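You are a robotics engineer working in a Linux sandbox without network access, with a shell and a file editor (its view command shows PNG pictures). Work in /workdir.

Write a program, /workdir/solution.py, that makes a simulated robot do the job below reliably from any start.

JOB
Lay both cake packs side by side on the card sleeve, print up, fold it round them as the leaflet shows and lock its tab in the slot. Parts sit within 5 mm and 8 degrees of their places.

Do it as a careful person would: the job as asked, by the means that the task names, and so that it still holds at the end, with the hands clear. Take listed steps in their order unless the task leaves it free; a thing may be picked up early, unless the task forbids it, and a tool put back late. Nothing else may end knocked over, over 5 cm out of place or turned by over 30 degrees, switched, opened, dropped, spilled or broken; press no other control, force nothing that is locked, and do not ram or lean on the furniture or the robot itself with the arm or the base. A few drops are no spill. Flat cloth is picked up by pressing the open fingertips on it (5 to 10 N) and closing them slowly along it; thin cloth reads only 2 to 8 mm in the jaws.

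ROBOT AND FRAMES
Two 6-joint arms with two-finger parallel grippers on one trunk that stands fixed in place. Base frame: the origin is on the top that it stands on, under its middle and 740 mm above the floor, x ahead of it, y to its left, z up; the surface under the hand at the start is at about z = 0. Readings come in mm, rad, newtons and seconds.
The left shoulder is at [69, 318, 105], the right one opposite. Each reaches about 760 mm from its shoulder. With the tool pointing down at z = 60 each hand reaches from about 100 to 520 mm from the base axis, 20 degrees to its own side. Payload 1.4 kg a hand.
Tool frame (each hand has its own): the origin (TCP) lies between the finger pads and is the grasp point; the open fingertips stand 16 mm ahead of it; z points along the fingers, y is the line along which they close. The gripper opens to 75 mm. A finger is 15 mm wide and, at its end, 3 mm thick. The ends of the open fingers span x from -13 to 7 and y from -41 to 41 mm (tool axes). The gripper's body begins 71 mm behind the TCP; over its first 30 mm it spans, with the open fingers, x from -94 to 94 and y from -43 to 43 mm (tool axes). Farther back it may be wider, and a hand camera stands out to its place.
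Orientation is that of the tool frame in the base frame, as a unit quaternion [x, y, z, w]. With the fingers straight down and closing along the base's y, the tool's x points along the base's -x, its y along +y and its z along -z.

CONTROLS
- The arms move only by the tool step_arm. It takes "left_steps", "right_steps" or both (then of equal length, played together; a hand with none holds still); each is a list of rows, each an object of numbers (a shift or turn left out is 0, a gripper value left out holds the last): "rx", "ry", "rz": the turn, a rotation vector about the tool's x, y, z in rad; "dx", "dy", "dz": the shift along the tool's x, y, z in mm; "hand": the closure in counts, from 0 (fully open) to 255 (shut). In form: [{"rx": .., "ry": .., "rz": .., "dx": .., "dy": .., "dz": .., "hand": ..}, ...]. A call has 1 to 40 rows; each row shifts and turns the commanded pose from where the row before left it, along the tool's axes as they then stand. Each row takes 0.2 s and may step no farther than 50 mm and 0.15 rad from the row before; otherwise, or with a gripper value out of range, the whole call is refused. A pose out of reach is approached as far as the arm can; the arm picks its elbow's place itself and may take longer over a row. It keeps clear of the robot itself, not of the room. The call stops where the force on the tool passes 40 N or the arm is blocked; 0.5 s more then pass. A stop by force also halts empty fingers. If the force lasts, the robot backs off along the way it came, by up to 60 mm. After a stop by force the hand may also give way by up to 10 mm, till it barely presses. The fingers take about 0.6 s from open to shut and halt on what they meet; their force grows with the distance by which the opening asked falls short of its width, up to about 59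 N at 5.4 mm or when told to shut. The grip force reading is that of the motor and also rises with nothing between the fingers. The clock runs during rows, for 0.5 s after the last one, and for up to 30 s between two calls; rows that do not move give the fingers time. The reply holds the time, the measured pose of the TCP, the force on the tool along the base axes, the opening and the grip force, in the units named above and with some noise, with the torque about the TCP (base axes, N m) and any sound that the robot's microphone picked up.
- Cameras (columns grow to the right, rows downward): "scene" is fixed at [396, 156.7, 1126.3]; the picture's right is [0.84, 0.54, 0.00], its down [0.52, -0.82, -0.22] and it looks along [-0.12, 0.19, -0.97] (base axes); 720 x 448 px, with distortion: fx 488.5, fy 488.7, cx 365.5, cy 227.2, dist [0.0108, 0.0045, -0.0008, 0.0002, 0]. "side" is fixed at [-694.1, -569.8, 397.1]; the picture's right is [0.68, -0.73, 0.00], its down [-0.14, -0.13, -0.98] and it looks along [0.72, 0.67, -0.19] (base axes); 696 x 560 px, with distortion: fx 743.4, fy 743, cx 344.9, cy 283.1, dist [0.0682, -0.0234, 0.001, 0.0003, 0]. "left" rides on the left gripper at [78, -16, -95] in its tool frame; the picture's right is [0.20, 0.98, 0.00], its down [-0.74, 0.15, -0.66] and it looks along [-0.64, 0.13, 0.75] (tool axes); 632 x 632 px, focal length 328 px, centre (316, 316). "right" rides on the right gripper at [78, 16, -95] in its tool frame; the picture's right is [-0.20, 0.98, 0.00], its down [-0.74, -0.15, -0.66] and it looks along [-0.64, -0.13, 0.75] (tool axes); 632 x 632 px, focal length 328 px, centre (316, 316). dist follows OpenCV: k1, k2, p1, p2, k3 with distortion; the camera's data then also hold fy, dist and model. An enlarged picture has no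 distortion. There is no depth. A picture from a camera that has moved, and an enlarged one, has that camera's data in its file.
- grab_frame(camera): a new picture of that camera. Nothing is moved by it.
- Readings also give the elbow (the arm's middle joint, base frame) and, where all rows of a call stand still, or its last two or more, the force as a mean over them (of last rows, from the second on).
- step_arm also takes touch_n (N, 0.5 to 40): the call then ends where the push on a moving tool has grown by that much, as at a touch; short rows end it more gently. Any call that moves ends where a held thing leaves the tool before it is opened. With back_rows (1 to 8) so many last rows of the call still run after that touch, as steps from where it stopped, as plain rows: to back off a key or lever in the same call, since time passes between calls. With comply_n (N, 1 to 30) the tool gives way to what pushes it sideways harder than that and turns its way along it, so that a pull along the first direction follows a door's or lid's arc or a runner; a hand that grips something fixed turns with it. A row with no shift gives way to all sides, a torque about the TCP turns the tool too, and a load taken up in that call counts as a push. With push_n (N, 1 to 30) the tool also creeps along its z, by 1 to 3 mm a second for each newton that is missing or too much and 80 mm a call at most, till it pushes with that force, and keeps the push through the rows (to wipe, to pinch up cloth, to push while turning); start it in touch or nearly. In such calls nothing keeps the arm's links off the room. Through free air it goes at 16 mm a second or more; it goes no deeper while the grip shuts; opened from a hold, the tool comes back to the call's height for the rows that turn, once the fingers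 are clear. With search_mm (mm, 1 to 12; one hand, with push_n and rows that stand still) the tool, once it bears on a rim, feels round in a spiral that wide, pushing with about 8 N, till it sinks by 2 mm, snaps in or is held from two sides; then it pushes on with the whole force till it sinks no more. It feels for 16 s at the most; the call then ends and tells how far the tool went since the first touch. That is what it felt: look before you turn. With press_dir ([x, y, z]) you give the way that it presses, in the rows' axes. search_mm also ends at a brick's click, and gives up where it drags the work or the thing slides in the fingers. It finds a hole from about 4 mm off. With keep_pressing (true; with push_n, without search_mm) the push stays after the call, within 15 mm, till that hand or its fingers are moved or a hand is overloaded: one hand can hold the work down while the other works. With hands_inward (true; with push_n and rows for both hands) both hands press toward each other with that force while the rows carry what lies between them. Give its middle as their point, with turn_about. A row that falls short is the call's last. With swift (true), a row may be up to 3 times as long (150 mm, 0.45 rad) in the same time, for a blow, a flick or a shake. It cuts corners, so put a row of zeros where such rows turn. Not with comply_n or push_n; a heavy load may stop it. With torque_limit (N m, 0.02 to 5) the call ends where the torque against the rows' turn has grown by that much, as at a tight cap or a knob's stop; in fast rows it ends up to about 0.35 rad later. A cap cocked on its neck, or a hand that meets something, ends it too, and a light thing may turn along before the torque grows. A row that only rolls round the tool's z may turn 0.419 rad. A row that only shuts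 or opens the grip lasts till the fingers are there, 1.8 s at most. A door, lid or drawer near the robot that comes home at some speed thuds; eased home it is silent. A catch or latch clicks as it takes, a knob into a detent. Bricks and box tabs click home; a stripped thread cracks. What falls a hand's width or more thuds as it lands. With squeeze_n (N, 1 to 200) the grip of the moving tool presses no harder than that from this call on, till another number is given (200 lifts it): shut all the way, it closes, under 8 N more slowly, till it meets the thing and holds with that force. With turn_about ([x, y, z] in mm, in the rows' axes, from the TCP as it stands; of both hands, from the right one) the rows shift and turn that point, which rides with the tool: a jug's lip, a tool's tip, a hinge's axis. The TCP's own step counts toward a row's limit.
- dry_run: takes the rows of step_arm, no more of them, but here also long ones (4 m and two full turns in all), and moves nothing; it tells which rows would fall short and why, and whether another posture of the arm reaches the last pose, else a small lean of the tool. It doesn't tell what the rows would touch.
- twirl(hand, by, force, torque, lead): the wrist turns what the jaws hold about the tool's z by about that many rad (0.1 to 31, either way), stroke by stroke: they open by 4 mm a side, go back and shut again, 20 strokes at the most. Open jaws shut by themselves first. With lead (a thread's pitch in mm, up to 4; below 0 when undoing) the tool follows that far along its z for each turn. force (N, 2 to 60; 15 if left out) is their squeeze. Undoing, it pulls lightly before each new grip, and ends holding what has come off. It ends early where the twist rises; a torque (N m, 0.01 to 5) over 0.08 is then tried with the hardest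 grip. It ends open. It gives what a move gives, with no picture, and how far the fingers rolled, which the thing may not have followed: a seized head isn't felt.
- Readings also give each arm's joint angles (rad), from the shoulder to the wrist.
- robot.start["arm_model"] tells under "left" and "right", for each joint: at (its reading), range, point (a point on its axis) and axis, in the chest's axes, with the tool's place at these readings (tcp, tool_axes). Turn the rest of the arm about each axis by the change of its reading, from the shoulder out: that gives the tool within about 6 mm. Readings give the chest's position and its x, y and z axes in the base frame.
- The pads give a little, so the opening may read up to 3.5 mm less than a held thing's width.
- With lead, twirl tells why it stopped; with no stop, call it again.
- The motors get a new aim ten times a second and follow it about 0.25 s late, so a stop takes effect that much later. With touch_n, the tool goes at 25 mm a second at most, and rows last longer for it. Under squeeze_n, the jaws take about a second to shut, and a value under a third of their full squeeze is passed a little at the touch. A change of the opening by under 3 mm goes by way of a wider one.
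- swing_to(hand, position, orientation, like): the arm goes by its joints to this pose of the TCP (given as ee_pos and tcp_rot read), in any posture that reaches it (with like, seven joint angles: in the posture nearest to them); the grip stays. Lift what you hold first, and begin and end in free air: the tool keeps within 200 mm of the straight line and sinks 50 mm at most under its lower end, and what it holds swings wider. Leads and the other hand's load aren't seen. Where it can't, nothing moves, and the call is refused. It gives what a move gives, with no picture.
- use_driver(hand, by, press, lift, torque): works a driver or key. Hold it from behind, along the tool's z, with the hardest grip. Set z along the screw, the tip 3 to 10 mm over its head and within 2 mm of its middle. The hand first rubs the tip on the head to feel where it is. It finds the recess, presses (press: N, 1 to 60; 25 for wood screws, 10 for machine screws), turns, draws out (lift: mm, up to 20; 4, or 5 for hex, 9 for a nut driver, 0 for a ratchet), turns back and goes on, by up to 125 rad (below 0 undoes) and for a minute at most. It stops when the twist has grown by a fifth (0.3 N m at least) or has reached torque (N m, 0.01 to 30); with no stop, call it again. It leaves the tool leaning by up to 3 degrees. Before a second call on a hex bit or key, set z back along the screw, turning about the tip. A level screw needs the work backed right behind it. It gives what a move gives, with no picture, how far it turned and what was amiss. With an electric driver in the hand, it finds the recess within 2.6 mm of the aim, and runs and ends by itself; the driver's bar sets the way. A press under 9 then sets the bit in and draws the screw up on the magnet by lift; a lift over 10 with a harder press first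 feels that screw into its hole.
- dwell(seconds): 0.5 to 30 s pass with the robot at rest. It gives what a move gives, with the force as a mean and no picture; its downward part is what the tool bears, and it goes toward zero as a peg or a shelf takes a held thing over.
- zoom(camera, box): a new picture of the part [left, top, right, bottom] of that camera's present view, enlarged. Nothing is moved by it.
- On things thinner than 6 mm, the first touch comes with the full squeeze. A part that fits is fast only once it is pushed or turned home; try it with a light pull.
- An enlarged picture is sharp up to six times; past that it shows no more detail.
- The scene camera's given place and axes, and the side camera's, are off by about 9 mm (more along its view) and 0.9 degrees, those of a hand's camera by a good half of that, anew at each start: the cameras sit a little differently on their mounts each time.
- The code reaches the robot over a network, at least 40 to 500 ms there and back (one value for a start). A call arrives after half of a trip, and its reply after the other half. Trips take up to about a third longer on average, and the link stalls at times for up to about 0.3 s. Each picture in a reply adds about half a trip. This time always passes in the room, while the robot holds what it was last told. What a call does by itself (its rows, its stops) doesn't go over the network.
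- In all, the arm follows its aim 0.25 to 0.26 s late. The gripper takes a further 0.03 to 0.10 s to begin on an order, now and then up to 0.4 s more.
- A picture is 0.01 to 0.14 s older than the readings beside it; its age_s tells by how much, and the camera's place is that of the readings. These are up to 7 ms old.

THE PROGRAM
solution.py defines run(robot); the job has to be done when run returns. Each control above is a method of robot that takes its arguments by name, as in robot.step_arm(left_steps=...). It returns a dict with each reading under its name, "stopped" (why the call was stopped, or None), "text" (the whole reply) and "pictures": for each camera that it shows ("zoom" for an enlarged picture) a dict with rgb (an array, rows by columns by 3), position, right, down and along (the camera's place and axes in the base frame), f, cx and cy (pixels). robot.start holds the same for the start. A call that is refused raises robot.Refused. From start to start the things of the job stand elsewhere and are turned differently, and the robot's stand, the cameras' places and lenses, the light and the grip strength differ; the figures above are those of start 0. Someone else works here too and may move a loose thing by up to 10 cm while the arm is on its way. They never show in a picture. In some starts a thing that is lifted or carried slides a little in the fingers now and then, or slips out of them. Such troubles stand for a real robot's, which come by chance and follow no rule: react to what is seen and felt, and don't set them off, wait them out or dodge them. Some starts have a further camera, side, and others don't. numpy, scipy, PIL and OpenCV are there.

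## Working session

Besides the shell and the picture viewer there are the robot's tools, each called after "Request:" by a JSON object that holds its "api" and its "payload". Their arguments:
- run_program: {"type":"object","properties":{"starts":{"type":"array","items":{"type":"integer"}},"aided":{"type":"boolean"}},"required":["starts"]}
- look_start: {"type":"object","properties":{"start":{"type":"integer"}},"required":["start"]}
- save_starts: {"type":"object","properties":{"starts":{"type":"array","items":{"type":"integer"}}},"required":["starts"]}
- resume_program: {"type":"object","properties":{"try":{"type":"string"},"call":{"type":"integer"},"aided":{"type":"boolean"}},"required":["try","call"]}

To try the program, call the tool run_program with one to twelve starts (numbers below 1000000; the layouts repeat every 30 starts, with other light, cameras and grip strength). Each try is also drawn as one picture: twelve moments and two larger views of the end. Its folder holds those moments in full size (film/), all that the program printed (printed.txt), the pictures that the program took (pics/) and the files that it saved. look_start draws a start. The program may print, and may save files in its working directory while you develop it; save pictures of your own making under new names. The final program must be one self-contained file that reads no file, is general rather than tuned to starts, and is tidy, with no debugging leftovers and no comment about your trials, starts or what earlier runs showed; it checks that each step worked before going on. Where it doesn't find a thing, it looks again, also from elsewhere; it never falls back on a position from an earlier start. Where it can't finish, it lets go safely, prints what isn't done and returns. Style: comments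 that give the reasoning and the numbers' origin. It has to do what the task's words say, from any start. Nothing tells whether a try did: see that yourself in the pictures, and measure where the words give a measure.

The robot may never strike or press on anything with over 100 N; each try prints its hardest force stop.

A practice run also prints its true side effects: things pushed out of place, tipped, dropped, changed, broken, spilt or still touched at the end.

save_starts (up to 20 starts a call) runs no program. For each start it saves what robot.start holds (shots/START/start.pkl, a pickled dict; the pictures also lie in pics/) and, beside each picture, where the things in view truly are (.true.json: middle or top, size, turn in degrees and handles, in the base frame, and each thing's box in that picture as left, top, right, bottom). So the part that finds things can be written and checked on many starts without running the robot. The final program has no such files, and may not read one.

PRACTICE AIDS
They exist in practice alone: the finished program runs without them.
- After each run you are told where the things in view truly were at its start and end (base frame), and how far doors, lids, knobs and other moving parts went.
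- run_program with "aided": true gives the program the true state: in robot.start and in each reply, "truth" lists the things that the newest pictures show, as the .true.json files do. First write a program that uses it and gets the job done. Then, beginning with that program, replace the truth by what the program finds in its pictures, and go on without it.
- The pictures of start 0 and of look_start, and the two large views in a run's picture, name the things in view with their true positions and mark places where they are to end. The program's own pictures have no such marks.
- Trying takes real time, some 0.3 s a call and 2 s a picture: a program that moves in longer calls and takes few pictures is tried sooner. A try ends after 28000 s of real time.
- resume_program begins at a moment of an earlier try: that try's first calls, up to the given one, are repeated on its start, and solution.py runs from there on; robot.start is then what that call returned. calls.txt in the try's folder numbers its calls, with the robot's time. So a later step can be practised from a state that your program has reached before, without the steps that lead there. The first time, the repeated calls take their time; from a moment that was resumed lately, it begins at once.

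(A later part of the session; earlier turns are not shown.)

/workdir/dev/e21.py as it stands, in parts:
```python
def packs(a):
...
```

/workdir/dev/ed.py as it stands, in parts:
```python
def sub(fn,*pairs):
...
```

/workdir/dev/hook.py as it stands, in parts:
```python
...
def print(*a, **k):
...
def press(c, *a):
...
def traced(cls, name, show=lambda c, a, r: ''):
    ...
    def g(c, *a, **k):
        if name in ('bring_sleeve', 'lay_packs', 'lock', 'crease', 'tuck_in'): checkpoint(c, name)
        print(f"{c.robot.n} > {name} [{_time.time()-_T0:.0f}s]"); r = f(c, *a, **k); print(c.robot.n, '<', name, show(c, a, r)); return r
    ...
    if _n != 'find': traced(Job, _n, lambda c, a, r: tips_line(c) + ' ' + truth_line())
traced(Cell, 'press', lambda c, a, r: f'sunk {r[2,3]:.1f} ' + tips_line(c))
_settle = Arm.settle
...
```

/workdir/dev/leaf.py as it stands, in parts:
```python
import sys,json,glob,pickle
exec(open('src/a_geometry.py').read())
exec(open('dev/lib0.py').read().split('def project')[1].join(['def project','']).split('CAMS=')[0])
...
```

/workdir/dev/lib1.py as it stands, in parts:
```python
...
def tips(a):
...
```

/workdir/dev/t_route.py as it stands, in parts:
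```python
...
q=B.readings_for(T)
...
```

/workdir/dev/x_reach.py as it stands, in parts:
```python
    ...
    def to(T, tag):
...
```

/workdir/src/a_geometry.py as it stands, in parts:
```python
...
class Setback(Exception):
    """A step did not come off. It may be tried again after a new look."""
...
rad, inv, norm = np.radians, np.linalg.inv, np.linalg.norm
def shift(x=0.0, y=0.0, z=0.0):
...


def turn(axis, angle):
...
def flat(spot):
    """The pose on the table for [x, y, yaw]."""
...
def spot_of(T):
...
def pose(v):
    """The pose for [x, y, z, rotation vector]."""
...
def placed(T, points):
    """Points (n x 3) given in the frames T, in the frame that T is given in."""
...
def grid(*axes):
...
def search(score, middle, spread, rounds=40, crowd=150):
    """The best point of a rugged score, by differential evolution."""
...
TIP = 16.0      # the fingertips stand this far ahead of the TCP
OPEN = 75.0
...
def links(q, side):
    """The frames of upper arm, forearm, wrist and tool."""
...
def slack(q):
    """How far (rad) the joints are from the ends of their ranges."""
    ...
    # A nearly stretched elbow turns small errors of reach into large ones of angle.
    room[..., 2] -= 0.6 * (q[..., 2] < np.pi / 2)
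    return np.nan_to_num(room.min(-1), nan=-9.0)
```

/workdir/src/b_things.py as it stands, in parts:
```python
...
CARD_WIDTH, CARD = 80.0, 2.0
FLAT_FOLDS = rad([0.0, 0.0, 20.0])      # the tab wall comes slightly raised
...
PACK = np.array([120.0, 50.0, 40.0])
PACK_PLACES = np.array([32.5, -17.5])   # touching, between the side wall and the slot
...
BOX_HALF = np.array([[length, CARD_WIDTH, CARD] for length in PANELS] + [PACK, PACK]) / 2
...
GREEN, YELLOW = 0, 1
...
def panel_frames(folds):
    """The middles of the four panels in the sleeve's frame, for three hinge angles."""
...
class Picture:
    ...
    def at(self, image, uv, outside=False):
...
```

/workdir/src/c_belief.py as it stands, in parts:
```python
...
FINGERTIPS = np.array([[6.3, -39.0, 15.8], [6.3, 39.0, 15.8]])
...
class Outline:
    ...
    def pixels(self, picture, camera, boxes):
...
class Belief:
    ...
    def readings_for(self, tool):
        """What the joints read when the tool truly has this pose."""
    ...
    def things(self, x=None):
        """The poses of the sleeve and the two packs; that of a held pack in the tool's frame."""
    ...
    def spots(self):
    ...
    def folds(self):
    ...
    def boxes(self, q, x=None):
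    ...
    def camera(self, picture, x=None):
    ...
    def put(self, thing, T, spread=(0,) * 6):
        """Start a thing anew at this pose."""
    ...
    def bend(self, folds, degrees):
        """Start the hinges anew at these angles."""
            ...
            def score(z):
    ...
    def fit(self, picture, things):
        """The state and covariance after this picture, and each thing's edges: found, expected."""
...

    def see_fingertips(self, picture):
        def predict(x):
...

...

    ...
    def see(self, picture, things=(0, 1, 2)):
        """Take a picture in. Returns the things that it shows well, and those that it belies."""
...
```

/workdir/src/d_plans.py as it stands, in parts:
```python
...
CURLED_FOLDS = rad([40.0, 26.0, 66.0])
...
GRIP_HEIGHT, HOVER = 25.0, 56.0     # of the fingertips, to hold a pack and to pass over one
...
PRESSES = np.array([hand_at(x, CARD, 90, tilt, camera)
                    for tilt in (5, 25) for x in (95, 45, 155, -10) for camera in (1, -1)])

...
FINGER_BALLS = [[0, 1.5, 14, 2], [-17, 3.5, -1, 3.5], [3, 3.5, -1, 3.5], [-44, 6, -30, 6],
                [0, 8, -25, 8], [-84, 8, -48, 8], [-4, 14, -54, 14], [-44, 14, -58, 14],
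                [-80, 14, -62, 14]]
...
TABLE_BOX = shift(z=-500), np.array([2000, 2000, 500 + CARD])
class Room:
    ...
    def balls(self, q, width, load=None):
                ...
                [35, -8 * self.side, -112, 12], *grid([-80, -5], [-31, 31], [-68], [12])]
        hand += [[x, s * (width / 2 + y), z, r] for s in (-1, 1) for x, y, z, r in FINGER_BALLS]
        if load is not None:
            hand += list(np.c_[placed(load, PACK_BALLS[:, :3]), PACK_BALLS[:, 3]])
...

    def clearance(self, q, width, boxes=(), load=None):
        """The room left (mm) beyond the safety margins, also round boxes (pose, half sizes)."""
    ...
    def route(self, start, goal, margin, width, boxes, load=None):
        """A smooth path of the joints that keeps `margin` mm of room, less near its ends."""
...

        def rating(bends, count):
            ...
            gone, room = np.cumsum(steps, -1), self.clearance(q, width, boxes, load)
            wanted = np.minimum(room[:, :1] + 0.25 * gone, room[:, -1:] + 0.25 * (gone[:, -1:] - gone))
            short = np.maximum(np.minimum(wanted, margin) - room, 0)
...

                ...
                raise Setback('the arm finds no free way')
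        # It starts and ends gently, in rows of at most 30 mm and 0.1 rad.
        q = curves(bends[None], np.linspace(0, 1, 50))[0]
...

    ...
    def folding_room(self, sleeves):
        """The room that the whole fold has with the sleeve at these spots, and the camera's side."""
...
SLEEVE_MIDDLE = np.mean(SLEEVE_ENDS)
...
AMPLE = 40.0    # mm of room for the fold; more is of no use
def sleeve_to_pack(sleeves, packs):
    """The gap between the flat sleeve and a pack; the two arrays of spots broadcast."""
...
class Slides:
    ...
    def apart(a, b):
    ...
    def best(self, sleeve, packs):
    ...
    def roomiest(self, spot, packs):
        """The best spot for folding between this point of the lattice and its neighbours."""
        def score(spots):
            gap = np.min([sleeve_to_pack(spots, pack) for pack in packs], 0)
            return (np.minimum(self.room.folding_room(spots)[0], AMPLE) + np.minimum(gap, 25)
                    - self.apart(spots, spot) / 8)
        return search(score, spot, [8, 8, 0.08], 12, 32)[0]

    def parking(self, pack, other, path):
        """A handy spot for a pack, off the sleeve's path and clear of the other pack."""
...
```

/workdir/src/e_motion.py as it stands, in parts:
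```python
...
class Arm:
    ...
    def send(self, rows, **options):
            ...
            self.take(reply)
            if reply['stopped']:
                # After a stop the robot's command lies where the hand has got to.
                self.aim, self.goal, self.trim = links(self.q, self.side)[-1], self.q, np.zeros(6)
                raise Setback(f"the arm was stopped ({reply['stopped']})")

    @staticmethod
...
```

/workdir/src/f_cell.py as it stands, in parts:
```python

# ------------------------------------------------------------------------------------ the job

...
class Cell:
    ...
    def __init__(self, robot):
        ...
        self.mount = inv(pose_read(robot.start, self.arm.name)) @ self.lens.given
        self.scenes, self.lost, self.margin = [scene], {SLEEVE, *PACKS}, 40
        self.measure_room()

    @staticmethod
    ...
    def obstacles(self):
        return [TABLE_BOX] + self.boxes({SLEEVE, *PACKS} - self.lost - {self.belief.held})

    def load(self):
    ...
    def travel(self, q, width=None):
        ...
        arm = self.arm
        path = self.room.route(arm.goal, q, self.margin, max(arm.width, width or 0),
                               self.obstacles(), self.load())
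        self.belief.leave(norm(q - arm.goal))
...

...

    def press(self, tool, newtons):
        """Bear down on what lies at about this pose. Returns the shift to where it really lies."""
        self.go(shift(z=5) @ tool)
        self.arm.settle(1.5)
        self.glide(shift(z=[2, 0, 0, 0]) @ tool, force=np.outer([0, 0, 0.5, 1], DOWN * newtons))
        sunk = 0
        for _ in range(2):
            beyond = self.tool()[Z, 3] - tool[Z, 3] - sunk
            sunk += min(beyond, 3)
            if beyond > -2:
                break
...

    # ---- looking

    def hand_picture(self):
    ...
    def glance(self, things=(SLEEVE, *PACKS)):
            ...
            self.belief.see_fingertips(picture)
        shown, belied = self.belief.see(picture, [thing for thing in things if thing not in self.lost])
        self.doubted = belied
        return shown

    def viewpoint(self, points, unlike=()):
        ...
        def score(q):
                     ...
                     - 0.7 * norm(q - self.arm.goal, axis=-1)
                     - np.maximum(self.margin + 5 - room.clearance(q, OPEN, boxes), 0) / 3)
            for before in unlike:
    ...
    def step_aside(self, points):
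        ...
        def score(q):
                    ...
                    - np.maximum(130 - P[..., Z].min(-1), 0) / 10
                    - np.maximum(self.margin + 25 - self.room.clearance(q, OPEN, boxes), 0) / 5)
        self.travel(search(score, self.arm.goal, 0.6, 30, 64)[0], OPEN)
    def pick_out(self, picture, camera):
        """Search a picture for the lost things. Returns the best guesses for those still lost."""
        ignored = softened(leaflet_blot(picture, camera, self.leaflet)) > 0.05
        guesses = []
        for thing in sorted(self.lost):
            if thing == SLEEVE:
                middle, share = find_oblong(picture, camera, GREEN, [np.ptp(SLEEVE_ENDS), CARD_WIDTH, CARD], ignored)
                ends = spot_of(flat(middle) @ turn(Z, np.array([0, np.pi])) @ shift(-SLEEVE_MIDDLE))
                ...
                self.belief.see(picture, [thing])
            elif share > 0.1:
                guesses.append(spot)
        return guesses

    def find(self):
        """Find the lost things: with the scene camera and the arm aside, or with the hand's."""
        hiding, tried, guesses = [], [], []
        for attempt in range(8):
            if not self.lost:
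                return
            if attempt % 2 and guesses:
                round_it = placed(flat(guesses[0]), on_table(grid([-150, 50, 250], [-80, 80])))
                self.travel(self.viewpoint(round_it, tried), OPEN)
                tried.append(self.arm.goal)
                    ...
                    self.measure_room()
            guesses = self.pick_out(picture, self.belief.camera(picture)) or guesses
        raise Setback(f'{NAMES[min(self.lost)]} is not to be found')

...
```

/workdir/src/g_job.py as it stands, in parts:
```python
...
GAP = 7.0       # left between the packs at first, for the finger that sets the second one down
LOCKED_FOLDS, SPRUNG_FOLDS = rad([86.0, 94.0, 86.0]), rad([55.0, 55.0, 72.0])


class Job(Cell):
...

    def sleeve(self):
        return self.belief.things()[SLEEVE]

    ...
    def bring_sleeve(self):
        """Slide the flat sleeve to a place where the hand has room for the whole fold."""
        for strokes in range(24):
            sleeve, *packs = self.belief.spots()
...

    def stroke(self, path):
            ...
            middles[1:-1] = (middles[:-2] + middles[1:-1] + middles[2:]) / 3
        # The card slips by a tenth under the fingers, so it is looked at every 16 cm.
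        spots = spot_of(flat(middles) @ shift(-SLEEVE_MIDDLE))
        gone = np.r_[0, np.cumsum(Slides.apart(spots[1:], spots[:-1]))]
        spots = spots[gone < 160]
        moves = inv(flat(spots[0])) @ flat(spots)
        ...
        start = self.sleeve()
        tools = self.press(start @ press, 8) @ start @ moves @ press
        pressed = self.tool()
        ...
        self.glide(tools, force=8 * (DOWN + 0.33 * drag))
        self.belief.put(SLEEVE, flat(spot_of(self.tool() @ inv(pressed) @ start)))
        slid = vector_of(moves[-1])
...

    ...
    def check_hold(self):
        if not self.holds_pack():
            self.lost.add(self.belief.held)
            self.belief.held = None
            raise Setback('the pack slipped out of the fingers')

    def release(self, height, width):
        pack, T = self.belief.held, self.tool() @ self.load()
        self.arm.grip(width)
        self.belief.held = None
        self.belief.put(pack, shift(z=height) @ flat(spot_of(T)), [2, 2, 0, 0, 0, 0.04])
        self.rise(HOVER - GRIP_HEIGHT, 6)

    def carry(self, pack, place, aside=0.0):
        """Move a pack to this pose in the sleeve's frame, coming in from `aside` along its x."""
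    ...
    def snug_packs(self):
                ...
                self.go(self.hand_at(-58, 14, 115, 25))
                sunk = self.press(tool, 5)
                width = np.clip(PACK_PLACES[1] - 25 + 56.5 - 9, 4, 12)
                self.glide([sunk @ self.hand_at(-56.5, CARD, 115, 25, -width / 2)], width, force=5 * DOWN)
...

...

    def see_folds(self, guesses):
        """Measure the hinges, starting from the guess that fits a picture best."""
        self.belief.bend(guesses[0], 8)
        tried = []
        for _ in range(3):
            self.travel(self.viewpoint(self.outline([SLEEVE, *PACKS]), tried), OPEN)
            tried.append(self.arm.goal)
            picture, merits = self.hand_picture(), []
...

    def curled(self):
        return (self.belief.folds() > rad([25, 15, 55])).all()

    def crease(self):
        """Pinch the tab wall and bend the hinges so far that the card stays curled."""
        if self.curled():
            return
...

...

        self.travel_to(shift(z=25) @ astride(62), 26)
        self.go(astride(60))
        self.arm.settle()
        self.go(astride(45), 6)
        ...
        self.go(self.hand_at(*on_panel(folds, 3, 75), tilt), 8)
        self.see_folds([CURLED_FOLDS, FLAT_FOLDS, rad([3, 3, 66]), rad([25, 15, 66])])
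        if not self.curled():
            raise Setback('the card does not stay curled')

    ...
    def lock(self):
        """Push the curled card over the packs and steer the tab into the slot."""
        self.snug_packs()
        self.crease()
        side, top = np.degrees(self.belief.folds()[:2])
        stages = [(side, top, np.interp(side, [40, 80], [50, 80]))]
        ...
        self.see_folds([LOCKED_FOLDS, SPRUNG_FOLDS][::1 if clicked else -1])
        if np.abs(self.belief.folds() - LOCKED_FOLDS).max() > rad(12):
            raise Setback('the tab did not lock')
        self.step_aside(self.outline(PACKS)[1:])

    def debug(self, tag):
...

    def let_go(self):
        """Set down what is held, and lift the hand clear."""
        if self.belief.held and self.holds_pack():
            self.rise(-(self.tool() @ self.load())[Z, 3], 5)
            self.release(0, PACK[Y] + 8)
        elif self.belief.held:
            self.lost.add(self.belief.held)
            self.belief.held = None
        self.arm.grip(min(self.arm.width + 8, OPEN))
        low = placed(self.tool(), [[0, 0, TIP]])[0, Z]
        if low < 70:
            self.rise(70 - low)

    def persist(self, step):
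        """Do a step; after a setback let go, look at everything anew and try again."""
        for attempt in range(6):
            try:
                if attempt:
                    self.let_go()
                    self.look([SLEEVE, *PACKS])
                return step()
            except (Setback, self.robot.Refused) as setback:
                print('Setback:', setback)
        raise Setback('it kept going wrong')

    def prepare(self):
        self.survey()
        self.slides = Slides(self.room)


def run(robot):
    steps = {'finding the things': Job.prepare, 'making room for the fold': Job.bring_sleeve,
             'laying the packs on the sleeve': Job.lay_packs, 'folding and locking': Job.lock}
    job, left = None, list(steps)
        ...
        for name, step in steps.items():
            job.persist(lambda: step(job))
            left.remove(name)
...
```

View /workdir/runs/038_start0/film.png

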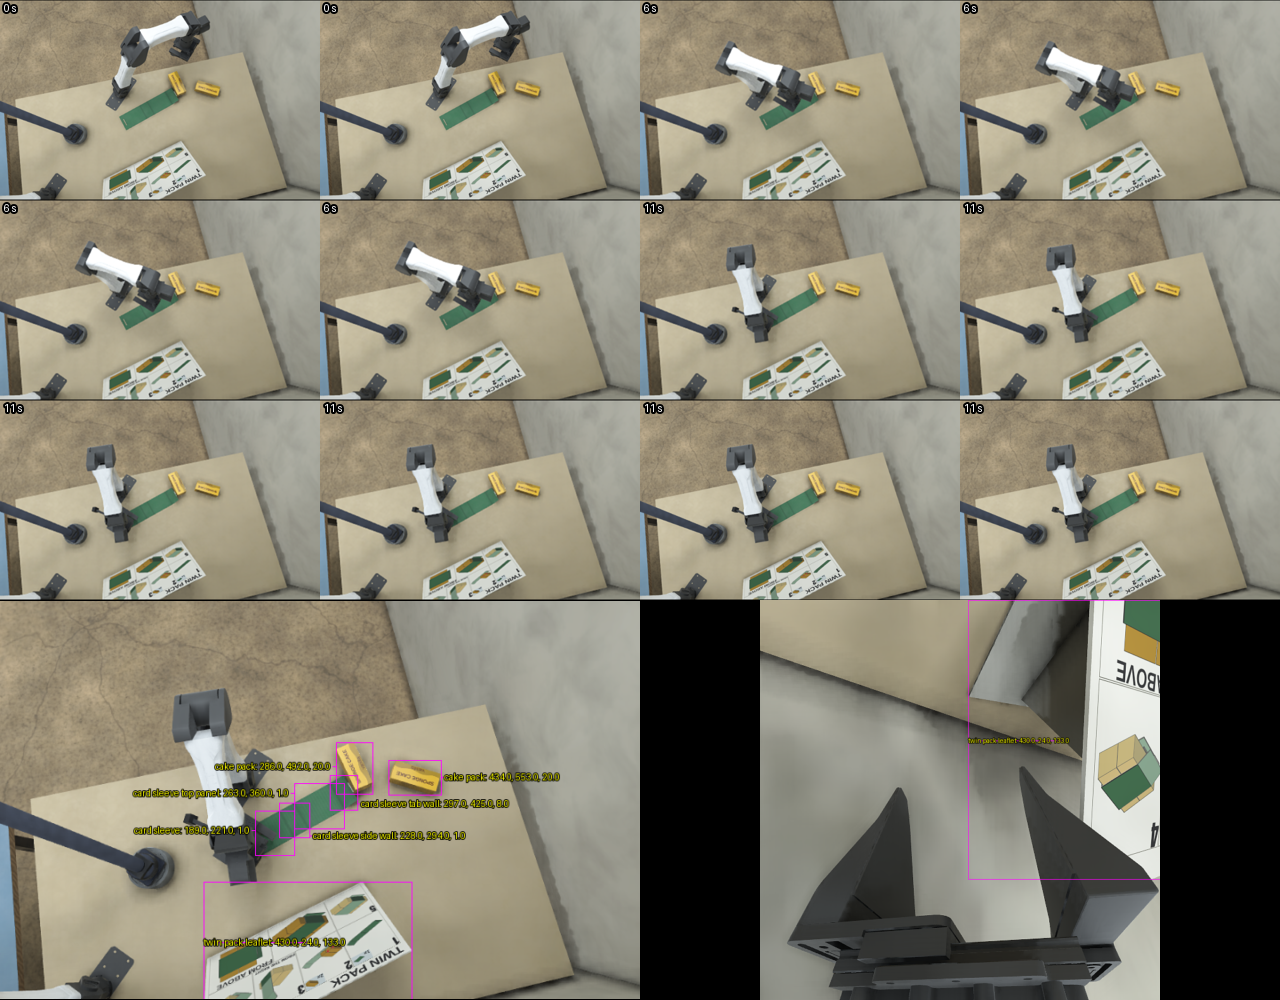

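```bash
cd /workdir; cp -r src bak/src_1530; cat dev/ed.py; cat > /tmp/e1.py <<'E'
exec(open('/workdir/dev/ed.py').read())
sub('src/a_geometry.py',
('''    room[..., 2] -= 0.6 * (q[..., 2] < np.pi / 2)
    return np.nan_to_num(room.min(-1), nan=-9.0)
''','''    room[..., 2] -= 0.6 * (q[..., 2] < np.pi / 2)
    # joints_for holds only with the wrist in front of the base's axis and not bent over backwards.
    shoulder, fore, pitch = np.moveaxis(np.cumsum(q[..., 1:4], -1), -1, 0)
    out = 20 + 264 * np.sin(shoulder) + 245 * np.sin(fore) - 60 * np.cos(fore) + 74 * np.sin(pitch)
    return np.nan_to_num(np.min([room.min(-1), (out - 50) / 400, pitch - 0.5], 0), nan=-9.0)
'''))
sub('src/c_belief.py',
('''    def see_fingertips(self, picture):''','''    def choose_folds(self, picture, things, guesses):
        """Start the hinges anew at the guess that fits this picture best."""
        merits = []
        for guess in guesses:
            self.bend(guess, 8)
            _, _, found, expected = self.fit(picture, things)
            merits.append(2 * found.sum() - expected.sum())
        self.bend(guesses[np.argmax(merits)], 8)

    def see_fingertips(self, picture):'''))
sub('src/d_plans.py',
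('for x in (95, 45, 155, -10)','for x in (95, 45, 155, 5)'),
('''        hand += [[x, s * (width / 2 + y), z, r] for s in (-1, 1) for x, y, z, r in FINGER_BALLS]
''','''        hand += [[x, s * (width / 2 + y), z, r] for s in (-1, 0, 1) for x, y, z, r in FINGER_BALLS]
'''),
(('            wanted = np.minimum(room[:, :1] + 0.25 * gone','        # It starts and ends gently'),
'''            ends, away = np.array([room[:, :1], room[:, -1:]]), np.array([gone, gone[:, -1:] - gone])
            wanted = (ends + 0.25 * away + np.clip(-ends, 0, 0.5 * away)).min(0).clip(max=margin)
            short = np.maximum(wanted - room, 0)
            # A pack is carried low, so that it comes to no harm if it slips out.
            height = 0 if load is None else 6 * tips[:, :, 0, Z].mean(-1)
            return (short.max(-1), (np.minimum(wanted, 0) - room).max(-1),
                    gone[:, -1] + height + 15 * short.max(-1) + 30 * short.mean(-1))

        count = int(np.clip(np.abs(goal - start).max() / 0.07, 12, 36))
        bends = np.zeros(12)
        if load is not None or rating(bends[None], 3 * count)[0] > 1:
            # A thin card can slip between the postures that are tried; then more are tried.
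            for spread, count in (0.3, count), (0.6, 2 * count), (0.4, 3 * count):
                bends = search(lambda bends: -rating(bends, count)[2], bends, spread, 30, 48)[0]
                if rating(bends[None], 120)[1] < 4:
                    break
            else:
                raise Setback('the arm finds no free way')
'''),
('''        def score(spots):
            gap = np.min([sleeve_to_pack(spots, pack) for pack in packs], 0)
            return (np.minimum(self.room.folding_room(spots)[0], AMPLE) + np.minimum(gap, 25)
                    - self.apart(spots, spot) / 8)
''','''        def score(spots):
            gap = np.min([sleeve_to_pack(spots, pack) for pack in packs], 0)
            # A slide ends some degrees off its aim, so the room has to last to both sides.
            near = flat(spots) @ shift(SLEEVE_MIDDLE) @ turn(Z, rad([[-4], [4]])) @ shift(-SLEEVE_MIDDLE)
            room = self.room.folding_room(spot_of(near).reshape(-1, 3))[0].reshape(2, -1)
            return np.minimum(room, AMPLE).mean(0) + np.minimum(gap, 25) - self.apart(spots, spot) / 8
'''))
sub('src/e_motion.py',
('''            if reply['stopped']:
                # After a stop the robot's command lies where the hand has got to.
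                self.aim, self.goal, self.trim = links(self.q, self.side)[-1], self.q, np.zeros(6)
                raise Setback(f"the arm was stopped ({reply['stopped']})")
''','''            if reply['stopped'] or 'out of reach' in reply['text']:
                # Either ends the call, and the robot's command then lies where the hand has got to.
                self.aim, self.goal, self.trim = links(self.q, self.side)[-1], self.q, np.zeros(6)
                raise Setback(f"the arm was stopped ({reply['stopped'] or 'out of reach'})")
'''))
sub('src/f_cell.py',
('# ------------------------------------------------------------------------------------ the job','# ---------------------------------------------------------------------- looking and moving'),
('''        self.scenes, self.lost, self.margin = [scene], {SLEEVE, *PACKS}, 40
''','''        self.scenes, self.lost, self.margin = [scene], {SLEEVE, *PACKS}, 40
        self.guesses = []       # the hinge angles that the card may have, till it is seen again
'''),
('''        return [TABLE_BOX] + self.boxes({SLEEVE, *PACKS} - self.lost - {self.belief.held})
''','''        maybe = [box for folds in self.guesses
                 for box in zip(self.belief.things()[SLEEVE] @ panel_frames(folds)[2:], BOX_HALF[2:])]
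        return [TABLE_BOX] + maybe + self.boxes({SLEEVE, *PACKS} - self.lost - {self.belief.held})
'''),
('''        path = self.room.route(arm.goal, q, self.margin, max(arm.width, width or 0),
''','''        path = self.room.route(arm.goal, q, self.margin, arm.width if width is None else width,
'''),
(('    def press(self, tool, newtons):','    # ---- looking\n'),
'''    def press(self, tool, newtons):
        """Bear down on what lies at about this pose. Returns the pose at which the hand rests."""
        self.go(shift(z=5) @ tool)
        self.arm.settle(1.5)
        self.glide(shift(z=[2, 0, 0, 0]) @ tool, force=np.outer([0, 0, 0.5, 1], DOWN * newtons))
        # Asking for the pose that it has come to relaxes the wrist, so both fingers bear alike.
        self.glide([self.tool()], force=DOWN * newtons)
        return self.tool()

'''),
('''        shown, belied = self.belief.see(picture, [thing for thing in things if thing not in self.lost])
        self.doubted = belied
        return shown
''','''        things = [thing for thing in things if thing not in self.lost]
        if self.guesses:
            self.belief.choose_folds(picture, things, self.guesses)
        shown, self.doubted = self.belief.see(picture, things)
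        if SLEEVE in shown:
            self.guesses = []
        return shown
'''),
('np.maximum(self.margin + 5 - room.clearance(q, OPEN, boxes), 0) / 3)','np.maximum(max(self.margin + 5, 28) - room.clearance(q, OPEN, boxes), 0) / 3)'),
('np.maximum(self.margin + 25 - self.room.clearance(q, OPEN, boxes), 0) / 5)','np.maximum(self.margin + 25 - self.room.clearance(q, OPEN, boxes), 0) / 2)'),
('''            if thing == SLEEVE:
                middle, share''','''            if thing == SLEEVE and self.guesses:
                continue
            if thing == SLEEVE:
                middle, share'''),
('''            elif share > 0.1:
                guesses.append(spot)
        return guesses
''','''            elif share > 0.1:
                hints.append(spot)
        if self.lost == {SLEEVE} and self.guesses:
            # A creased sleeve is no plain oblong, but it lies under the packs.
            first, second = self.belief.spots()[1:]
            under = flat(np.r_[(first + second)[:2] / 2, first[2]]) @ turn(Z, rad([-90, 90]))
            ways = under @ shift(-PACK_PLACES.mean())
            tails = picture.pixels(camera, placed(ways, grid([75, 100, 125], [-20, 20], [20, 70])))
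            self.belief.put(SLEEVE, ways[picture.at(picture.mask[GREEN], tails).mean(-1).argmax()],
                            [6, 6, 0, 0, 0, 0.06])
            self.lost.clear()
        return hints
'''),
('''        guesses = []
        for thing in sorted(self.lost):''','''        hints = []
        for thing in sorted(self.lost):'''),
('Returns the best guesses for those still lost.','Returns hints at those still lost.'),
('hiding, tried, guesses = [], [], []','hiding, tried, hints = [], [], []'),
('if attempt % 2 and guesses:','if attempt % 2 and hints:'),
('placed(flat(guesses[0]), on_table','placed(flat(hints[0]), on_table'),
('guesses = self.pick_out(picture, self.belief.camera(picture)) or guesses','hints = self.pick_out(picture, self.belief.camera(picture)) or hints'),
)
sub('src/g_job.py',
('for strokes in range(24):','for strokes in range(36):'),
('''        # The card slips by a tenth under the fingers, so it is looked at every 16 cm.
''','''        # The card slips under the fingers, most in turns, so it is looked at every 16 cm or 35 degrees.
'''),
('spots = spots[gone < 160]','spots = spots[(gone < 160) & (np.cumsum(np.abs(np.diff(middles[:, 2], prepend=middles[0, 2]))) < 0.62)]'),
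(('        tools = self.press(start @ press, 8)','        self.belief.put(SLEEVE, flat(spot_of(self.tool()'),
'''        pressed = self.press(start @ press, 12)
        tools = start @ moves @ inv(start) @ pressed
        # The card's friction on the table, about 0.4 of the push, would tip the soft wrist.
        ways = np.gradient(placed(tools, FINGERTIPS), axis=0)
        drag = (ways / (norm(ways, axis=-1, keepdims=True) + 0.01)).mean(1)
        self.glide(tools, force=12 * (DOWN + 0.4 * drag))
'''),
('''            self.lost.add(self.belief.held)
            self.belief.held = None
            raise Setback('the pack slipped out of the fingers')

    def release(self, height, width):
        pack, T = self.belief.held, self.tool() @ self.load()
        self.arm.grip(width)
        self.belief.held = None
        self.belief.put(pack, shift(z=height) @ flat(spot_of(T)), [2, 2, 0, 0, 0, 0.04])
        self.rise(HOVER - GRIP_HEIGHT, 6)
''','''            raise Setback('the pack slipped out of the fingers')

    def release(self, height, width, spread=2.0):
        """Open the hand and rise. The pack is then below it, to within about `spread` mm."""
        pack, T = self.belief.held, self.tool() @ self.load()
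        self.belief.held = None
        self.belief.put(pack, shift(z=height) @ flat(spot_of(T)), [spread, spread, 0, 0, 0, spread / 50])
        self.arm.grip(width)
        self.rise(HOVER - GRIP_HEIGHT, 6)
'''),
('''                sunk = self.press(tool, 5)
''','''                sunk = shift(z=self.press(tool, 5)[Z, 3] - tool[Z, 3])
'''),
(('    def see_folds(self, guesses):','    def curled(self):'),
'''    def see_folds(self, guesses):
        """Measure the hinges, which are likely to be near one of these guesses."""
        self.belief.bend(guesses[0], 8)
        self.guesses = list(guesses)
        self.look([SLEEVE, *PACKS])

'''),
('''        self.travel_to(shift(z=25) @ astride(62), 26)
''','''        self.travel_to(shift(z=25) @ astride(62), 26)
        self.creased = True
'''),
('''        self.see_folds([CURLED_FOLDS, FLAT_FOLDS, rad([3, 3, 66]), rad([25, 15, 66])])
''','''        self.see_folds(RESTING_FOLDS[:4])
'''),
('''        self.snug_packs()
        self.crease()
''','''        self.crease()
'''),
('''rad([55.0, 55.0, 72.0])
''','''rad([55.0, 55.0, 72.0])
RESTING_FOLDS = [CURLED_FOLDS, FLAT_FOLDS, rad([3, 3, 66]), rad([22, 15, 66]), SPRUNG_FOLDS, LOCKED_FOLDS]
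'''),
('''    def sleeve(self):
        return''','''    creased = False

    def sleeve(self):
        return'''),
('''    def curled(self):
        return (self.belief.folds() > rad([25, 15, 55])).all()
''','''    def curled(self):
        return (self.belief.folds() > rad([25, 15, 55])).all()

    def locked(self):
        return np.abs(self.belief.folds() - LOCKED_FOLDS).max() < rad(12)
'''),
('''        self.crease()
        side, top''','''        if self.locked():
            return
        self.crease()
        side, top'''),
('''        if np.abs(self.belief.folds() - LOCKED_FOLDS).max() > rad(12):
            raise Setback('the tab did not lock')
        self.step_aside(self.outline(PACKS)[1:])
''','''        if not self.locked():
            raise Setback('the tab did not lock')

    def retire(self):
        self.step_aside(self.outline(PACKS))
'''),
(('    def let_go(self):','    def prepare(self):'),
'''    def let_go(self):
        """Set down what is held, and draw the fingers back as far as the arm reaches."""
        if self.belief.held and self.holds_pack():
            self.rise(-(self.tool() @ self.load())[Z, 3], 5)
            self.release(CARD / 2, PACK[Y] + 12, 4)
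        elif self.belief.held:
            self.release(CARD / 2, OPEN, 15)
        else:
            self.arm.grip(min(self.arm.width + 8, OPEN))
        tool = self.belief.tool(self.arm.goal)
        if placed(tool, [[0, 0, TIP]])[0, Z] < (180 if self.creased else 70):
            back = np.arange(5, 50, 5)
            tools = shift(z=back / 2) @ tool @ shift(z=-back)
            tools = tools[np.logical_and.accumulate(slack(self.belief.readings_for(tools)) > 0.04)]
            if len(tools):
                self.glide(tools)

    def persist(self, step):
        """Do a step; after a setback let go, look at everything anew and try again."""
        for attempt in range(10):
            try:
                if attempt:
                    self.let_go()
                    self.disturb(4, 2)
                    if self.creased:
                        self.guesses = [self.belief.folds().copy()] + RESTING_FOLDS
                    self.look([SLEEVE, *PACKS])
                return step(self)
            except (Setback, self.robot.Refused) as setback:
                print('Setback:', setback)
        raise Setback('it kept going wrong')

'''),
(""" 'folding and locking': Job.lock}""","""
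             'drawing the packs together': Job.snug_packs, 'folding and locking': Job.lock,
             'taking the hand away': Job.retire}"""),
('job.persist(lambda: step(job))','job.persist(step)'),
)
sub('dev/hook.py',("f'sunk {r[2,3]:.1f} '","f'sunk {r[2,3]-a[0][2,3]:.1f} '"),
("('bring_sleeve', 'lay_packs', 'lock', 'crease', 'tuck_in')","('bring_sleeve', 'lay_packs', 'snug_packs', 'lock', 'tuck_in')"))
E
python3 /tmp/e1.py && dev/build.sh dev/hook.py && sed -n '/    def route/,/It starts and ends/p' src/d_plans.py && grep -n "def press" -A14 src/f_cell.py; sed -i 's/job=restore(\(.*\))$/job=restore(\1); job.guesses=[]/; s/q,14,75/q,14,0/' dev/t_route.py; time python3 dev/t_route.py
```

```text
def sub(fn,*pairs):
    fn='/workdir/'+fn; s=open(fn).read()
    for a,b in pairs:
        if isinstance(a,tuple):
            i=s.index(a[0]); j=s.index(a[1],i) if a[1] else len(s); s=s[:i]+b+s[j:]
        else:
            assert s.count(a)==1,(fn,a,s.count(a)); s=s.replace(a,b)
    open(fn,'w').write(s)
2044 solution.py
    def route(self, start, goal, margin, width, boxes, load=None):
        """A smooth path of the joints that keeps `margin` mm of room, less near its ends."""
        def curves(bends, t):
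            t = t[:, None]
            return ((1 - t) * start + t * goal
                    + 3 * t * (1 - t) * ((1 - t) * bends[:, None, :6] + t * bends[:, None, 6:]))

        def rating(bends, count):
            q = curves(bends, np.linspace(0, 1, count))
            tips = placed(links(q, self.side)[-1], [[0, 0, TIP], [0, 0, -120]])
            steps = norm(np.diff(tips, axis=1, prepend=tips[:, :1]), axis=-1).max(-1)
            gone, room = np.cumsum(steps, -1), self.clearance(q, width, boxes, load)
            ends, away = np.array([room[:, :1], room[:, -1:]]), np.array([gone, gone[:, -1:] - gone])
            wanted = (ends + 0.25 * away + np.clip(-ends, 0, 0.5 * away)).min(0).clip(max=margin)
            short = np.maximum(wanted - room, 0)
            # A pack is carried low, so that it comes to no harm if it slips out.
            height = 0 if load is None else 6 * tips[:, :, 0, Z].mean(-1)
            return (short.max(-1), (np.minimum(wanted, 0) - room).max(-1),
                    gone[:, -1] + height + 15 * short.max(-1) + 30 * short.mean(-1))

        count = int(np.clip(np.abs(goal - start).max() / 0.07, 12, 36))
        bends = np.zeros(12)
        if load is not None or rating(bends[None], 3 * count)[0] > 1:
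            # A thin card can slip between the postures that are tried; then more are tried.
            for spread, count in (0.3, count), (0.6, 2 * count), (0.4, 3 * count):
                bends = search(lambda bends: -rating(bends, count)[2], bends, spread, 30, 48)[0]
                if rating(bends[None], 120)[1] < 4:
                    break
            else:
                raise Setback('the arm finds no free way')
        # It starts and ends gently, in rows of at most 30 mm and 0.1 rad.
105:    def press(self, tool, newtons):
106-        """Bear down on what lies at about this pose. Returns the pose at which the hand rests."""
107-        self.go(shift(z=5) @ tool)
108-        self.arm.settle(1.5)
109-        self.glide(shift(z=[2, 0, 0, 0]) @ tool, force=np.outer([0, 0, 0.5, 1], DOWN * newtons))
110-        # Asking for the pose that it has come to relaxes the wrist, so both fingers bear alike.
111-        self.glide([self.tool()], force=DOWN * newtons)
112-        return self.tool()
113-
114-    # ---- looking
115-
116-    def hand_picture(self):
117-        reply = self.robot.grab_frame(camera=self.arm.name)
118-        self.arm.clicked |= 'click' in reply['text']
119-        picture = Picture(reply['pictures'][self.arm.name])
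[56. 21. 85.] [-0.23 -0.28  2.28  0.68  1.88 -1.05] 16.4 50.7 116.5
[60. 28. 87.] [-0.27 -0.28  2.26  0.73  1.85 -1.04] 19.4 47.9 114.0
[66. 39. 90.] [-0.32 -0.29  2.23  0.8   1.8  -1.02] 20.9 41.3 110.1
[73. 53. 95.] [-0.39 -0.3   2.19  0.88  1.75 -1.  ] 8.9 35.0 104.9
[ 80.  67. 101.] [-0.47 -0.3   2.14  0.96  1.68 -0.97] -2.1 33.1 99.5
[ 87.  79. 108.] [-0.57 -0.3   2.1   1.02  1.62 -0.94] 6.1 36.0 94.9
[ 96.  87. 113.] [-0.67 -0.28  2.05  1.07  1.55 -0.91] 5.5 32.8 92.3
[107.  90. 118.] [-0.76 -0.26  2.01  1.09  1.49 -0.87] 10.8 22.1 92.6
[120.  88. 120.] [-0.86 -0.22  1.97  1.09  1.43 -0.84] 16.8 14.6 96.4
[136.  82. 119.] [-0.94 -0.17  1.94  1.07  1.37 -0.8 ] 14.7 13.5 103.5
[152.  74. 115.] [-1.02 -0.11  1.91  1.04  1.3  -0.77] 11.9 15.2 113.5
[165.  64. 108.] [-1.08 -0.04  1.87  1.01  1.23 -0.75] 4.8 14.5 124.9
[175.  53. 100.] [-1.12  0.03  1.84  0.99  1.15 -0.72] -7.6 20.3 136.3
[179.  42.  92.] [-1.15  0.11  1.81  0.98  1.07 -0.7 ] -9.8 25.2 146.4
[177.  31.  84.] [-1.17  0.18  1.78  0.99  0.98 -0.69] -8.1 22.4 153.8
[171.  21.  79.] [-1.18  0.25  1.76  1.    0.89 -0.68] -10.5 19.4 158.3
[164.  12.  76.] [-1.18  0.31  1.73  1.03  0.82 -0.67] -13.0 16.2 160.6
[157.   6.  76.] [-1.18  0.35  1.71  1.05  0.75 -0.67] -14.8 12.7 161.6
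[152.   1.  76.] [-1.18  0.38  1.7   1.07  0.71 -0.67] -15.9 10.0 162.0
[150.   0.  76.] [-1.18  0.38  1.69  1.08  0.7  -0.67] -16.2 8.9 162.0
real	0m3.396s
user	0m3.572s
sys	0m0.174s
```

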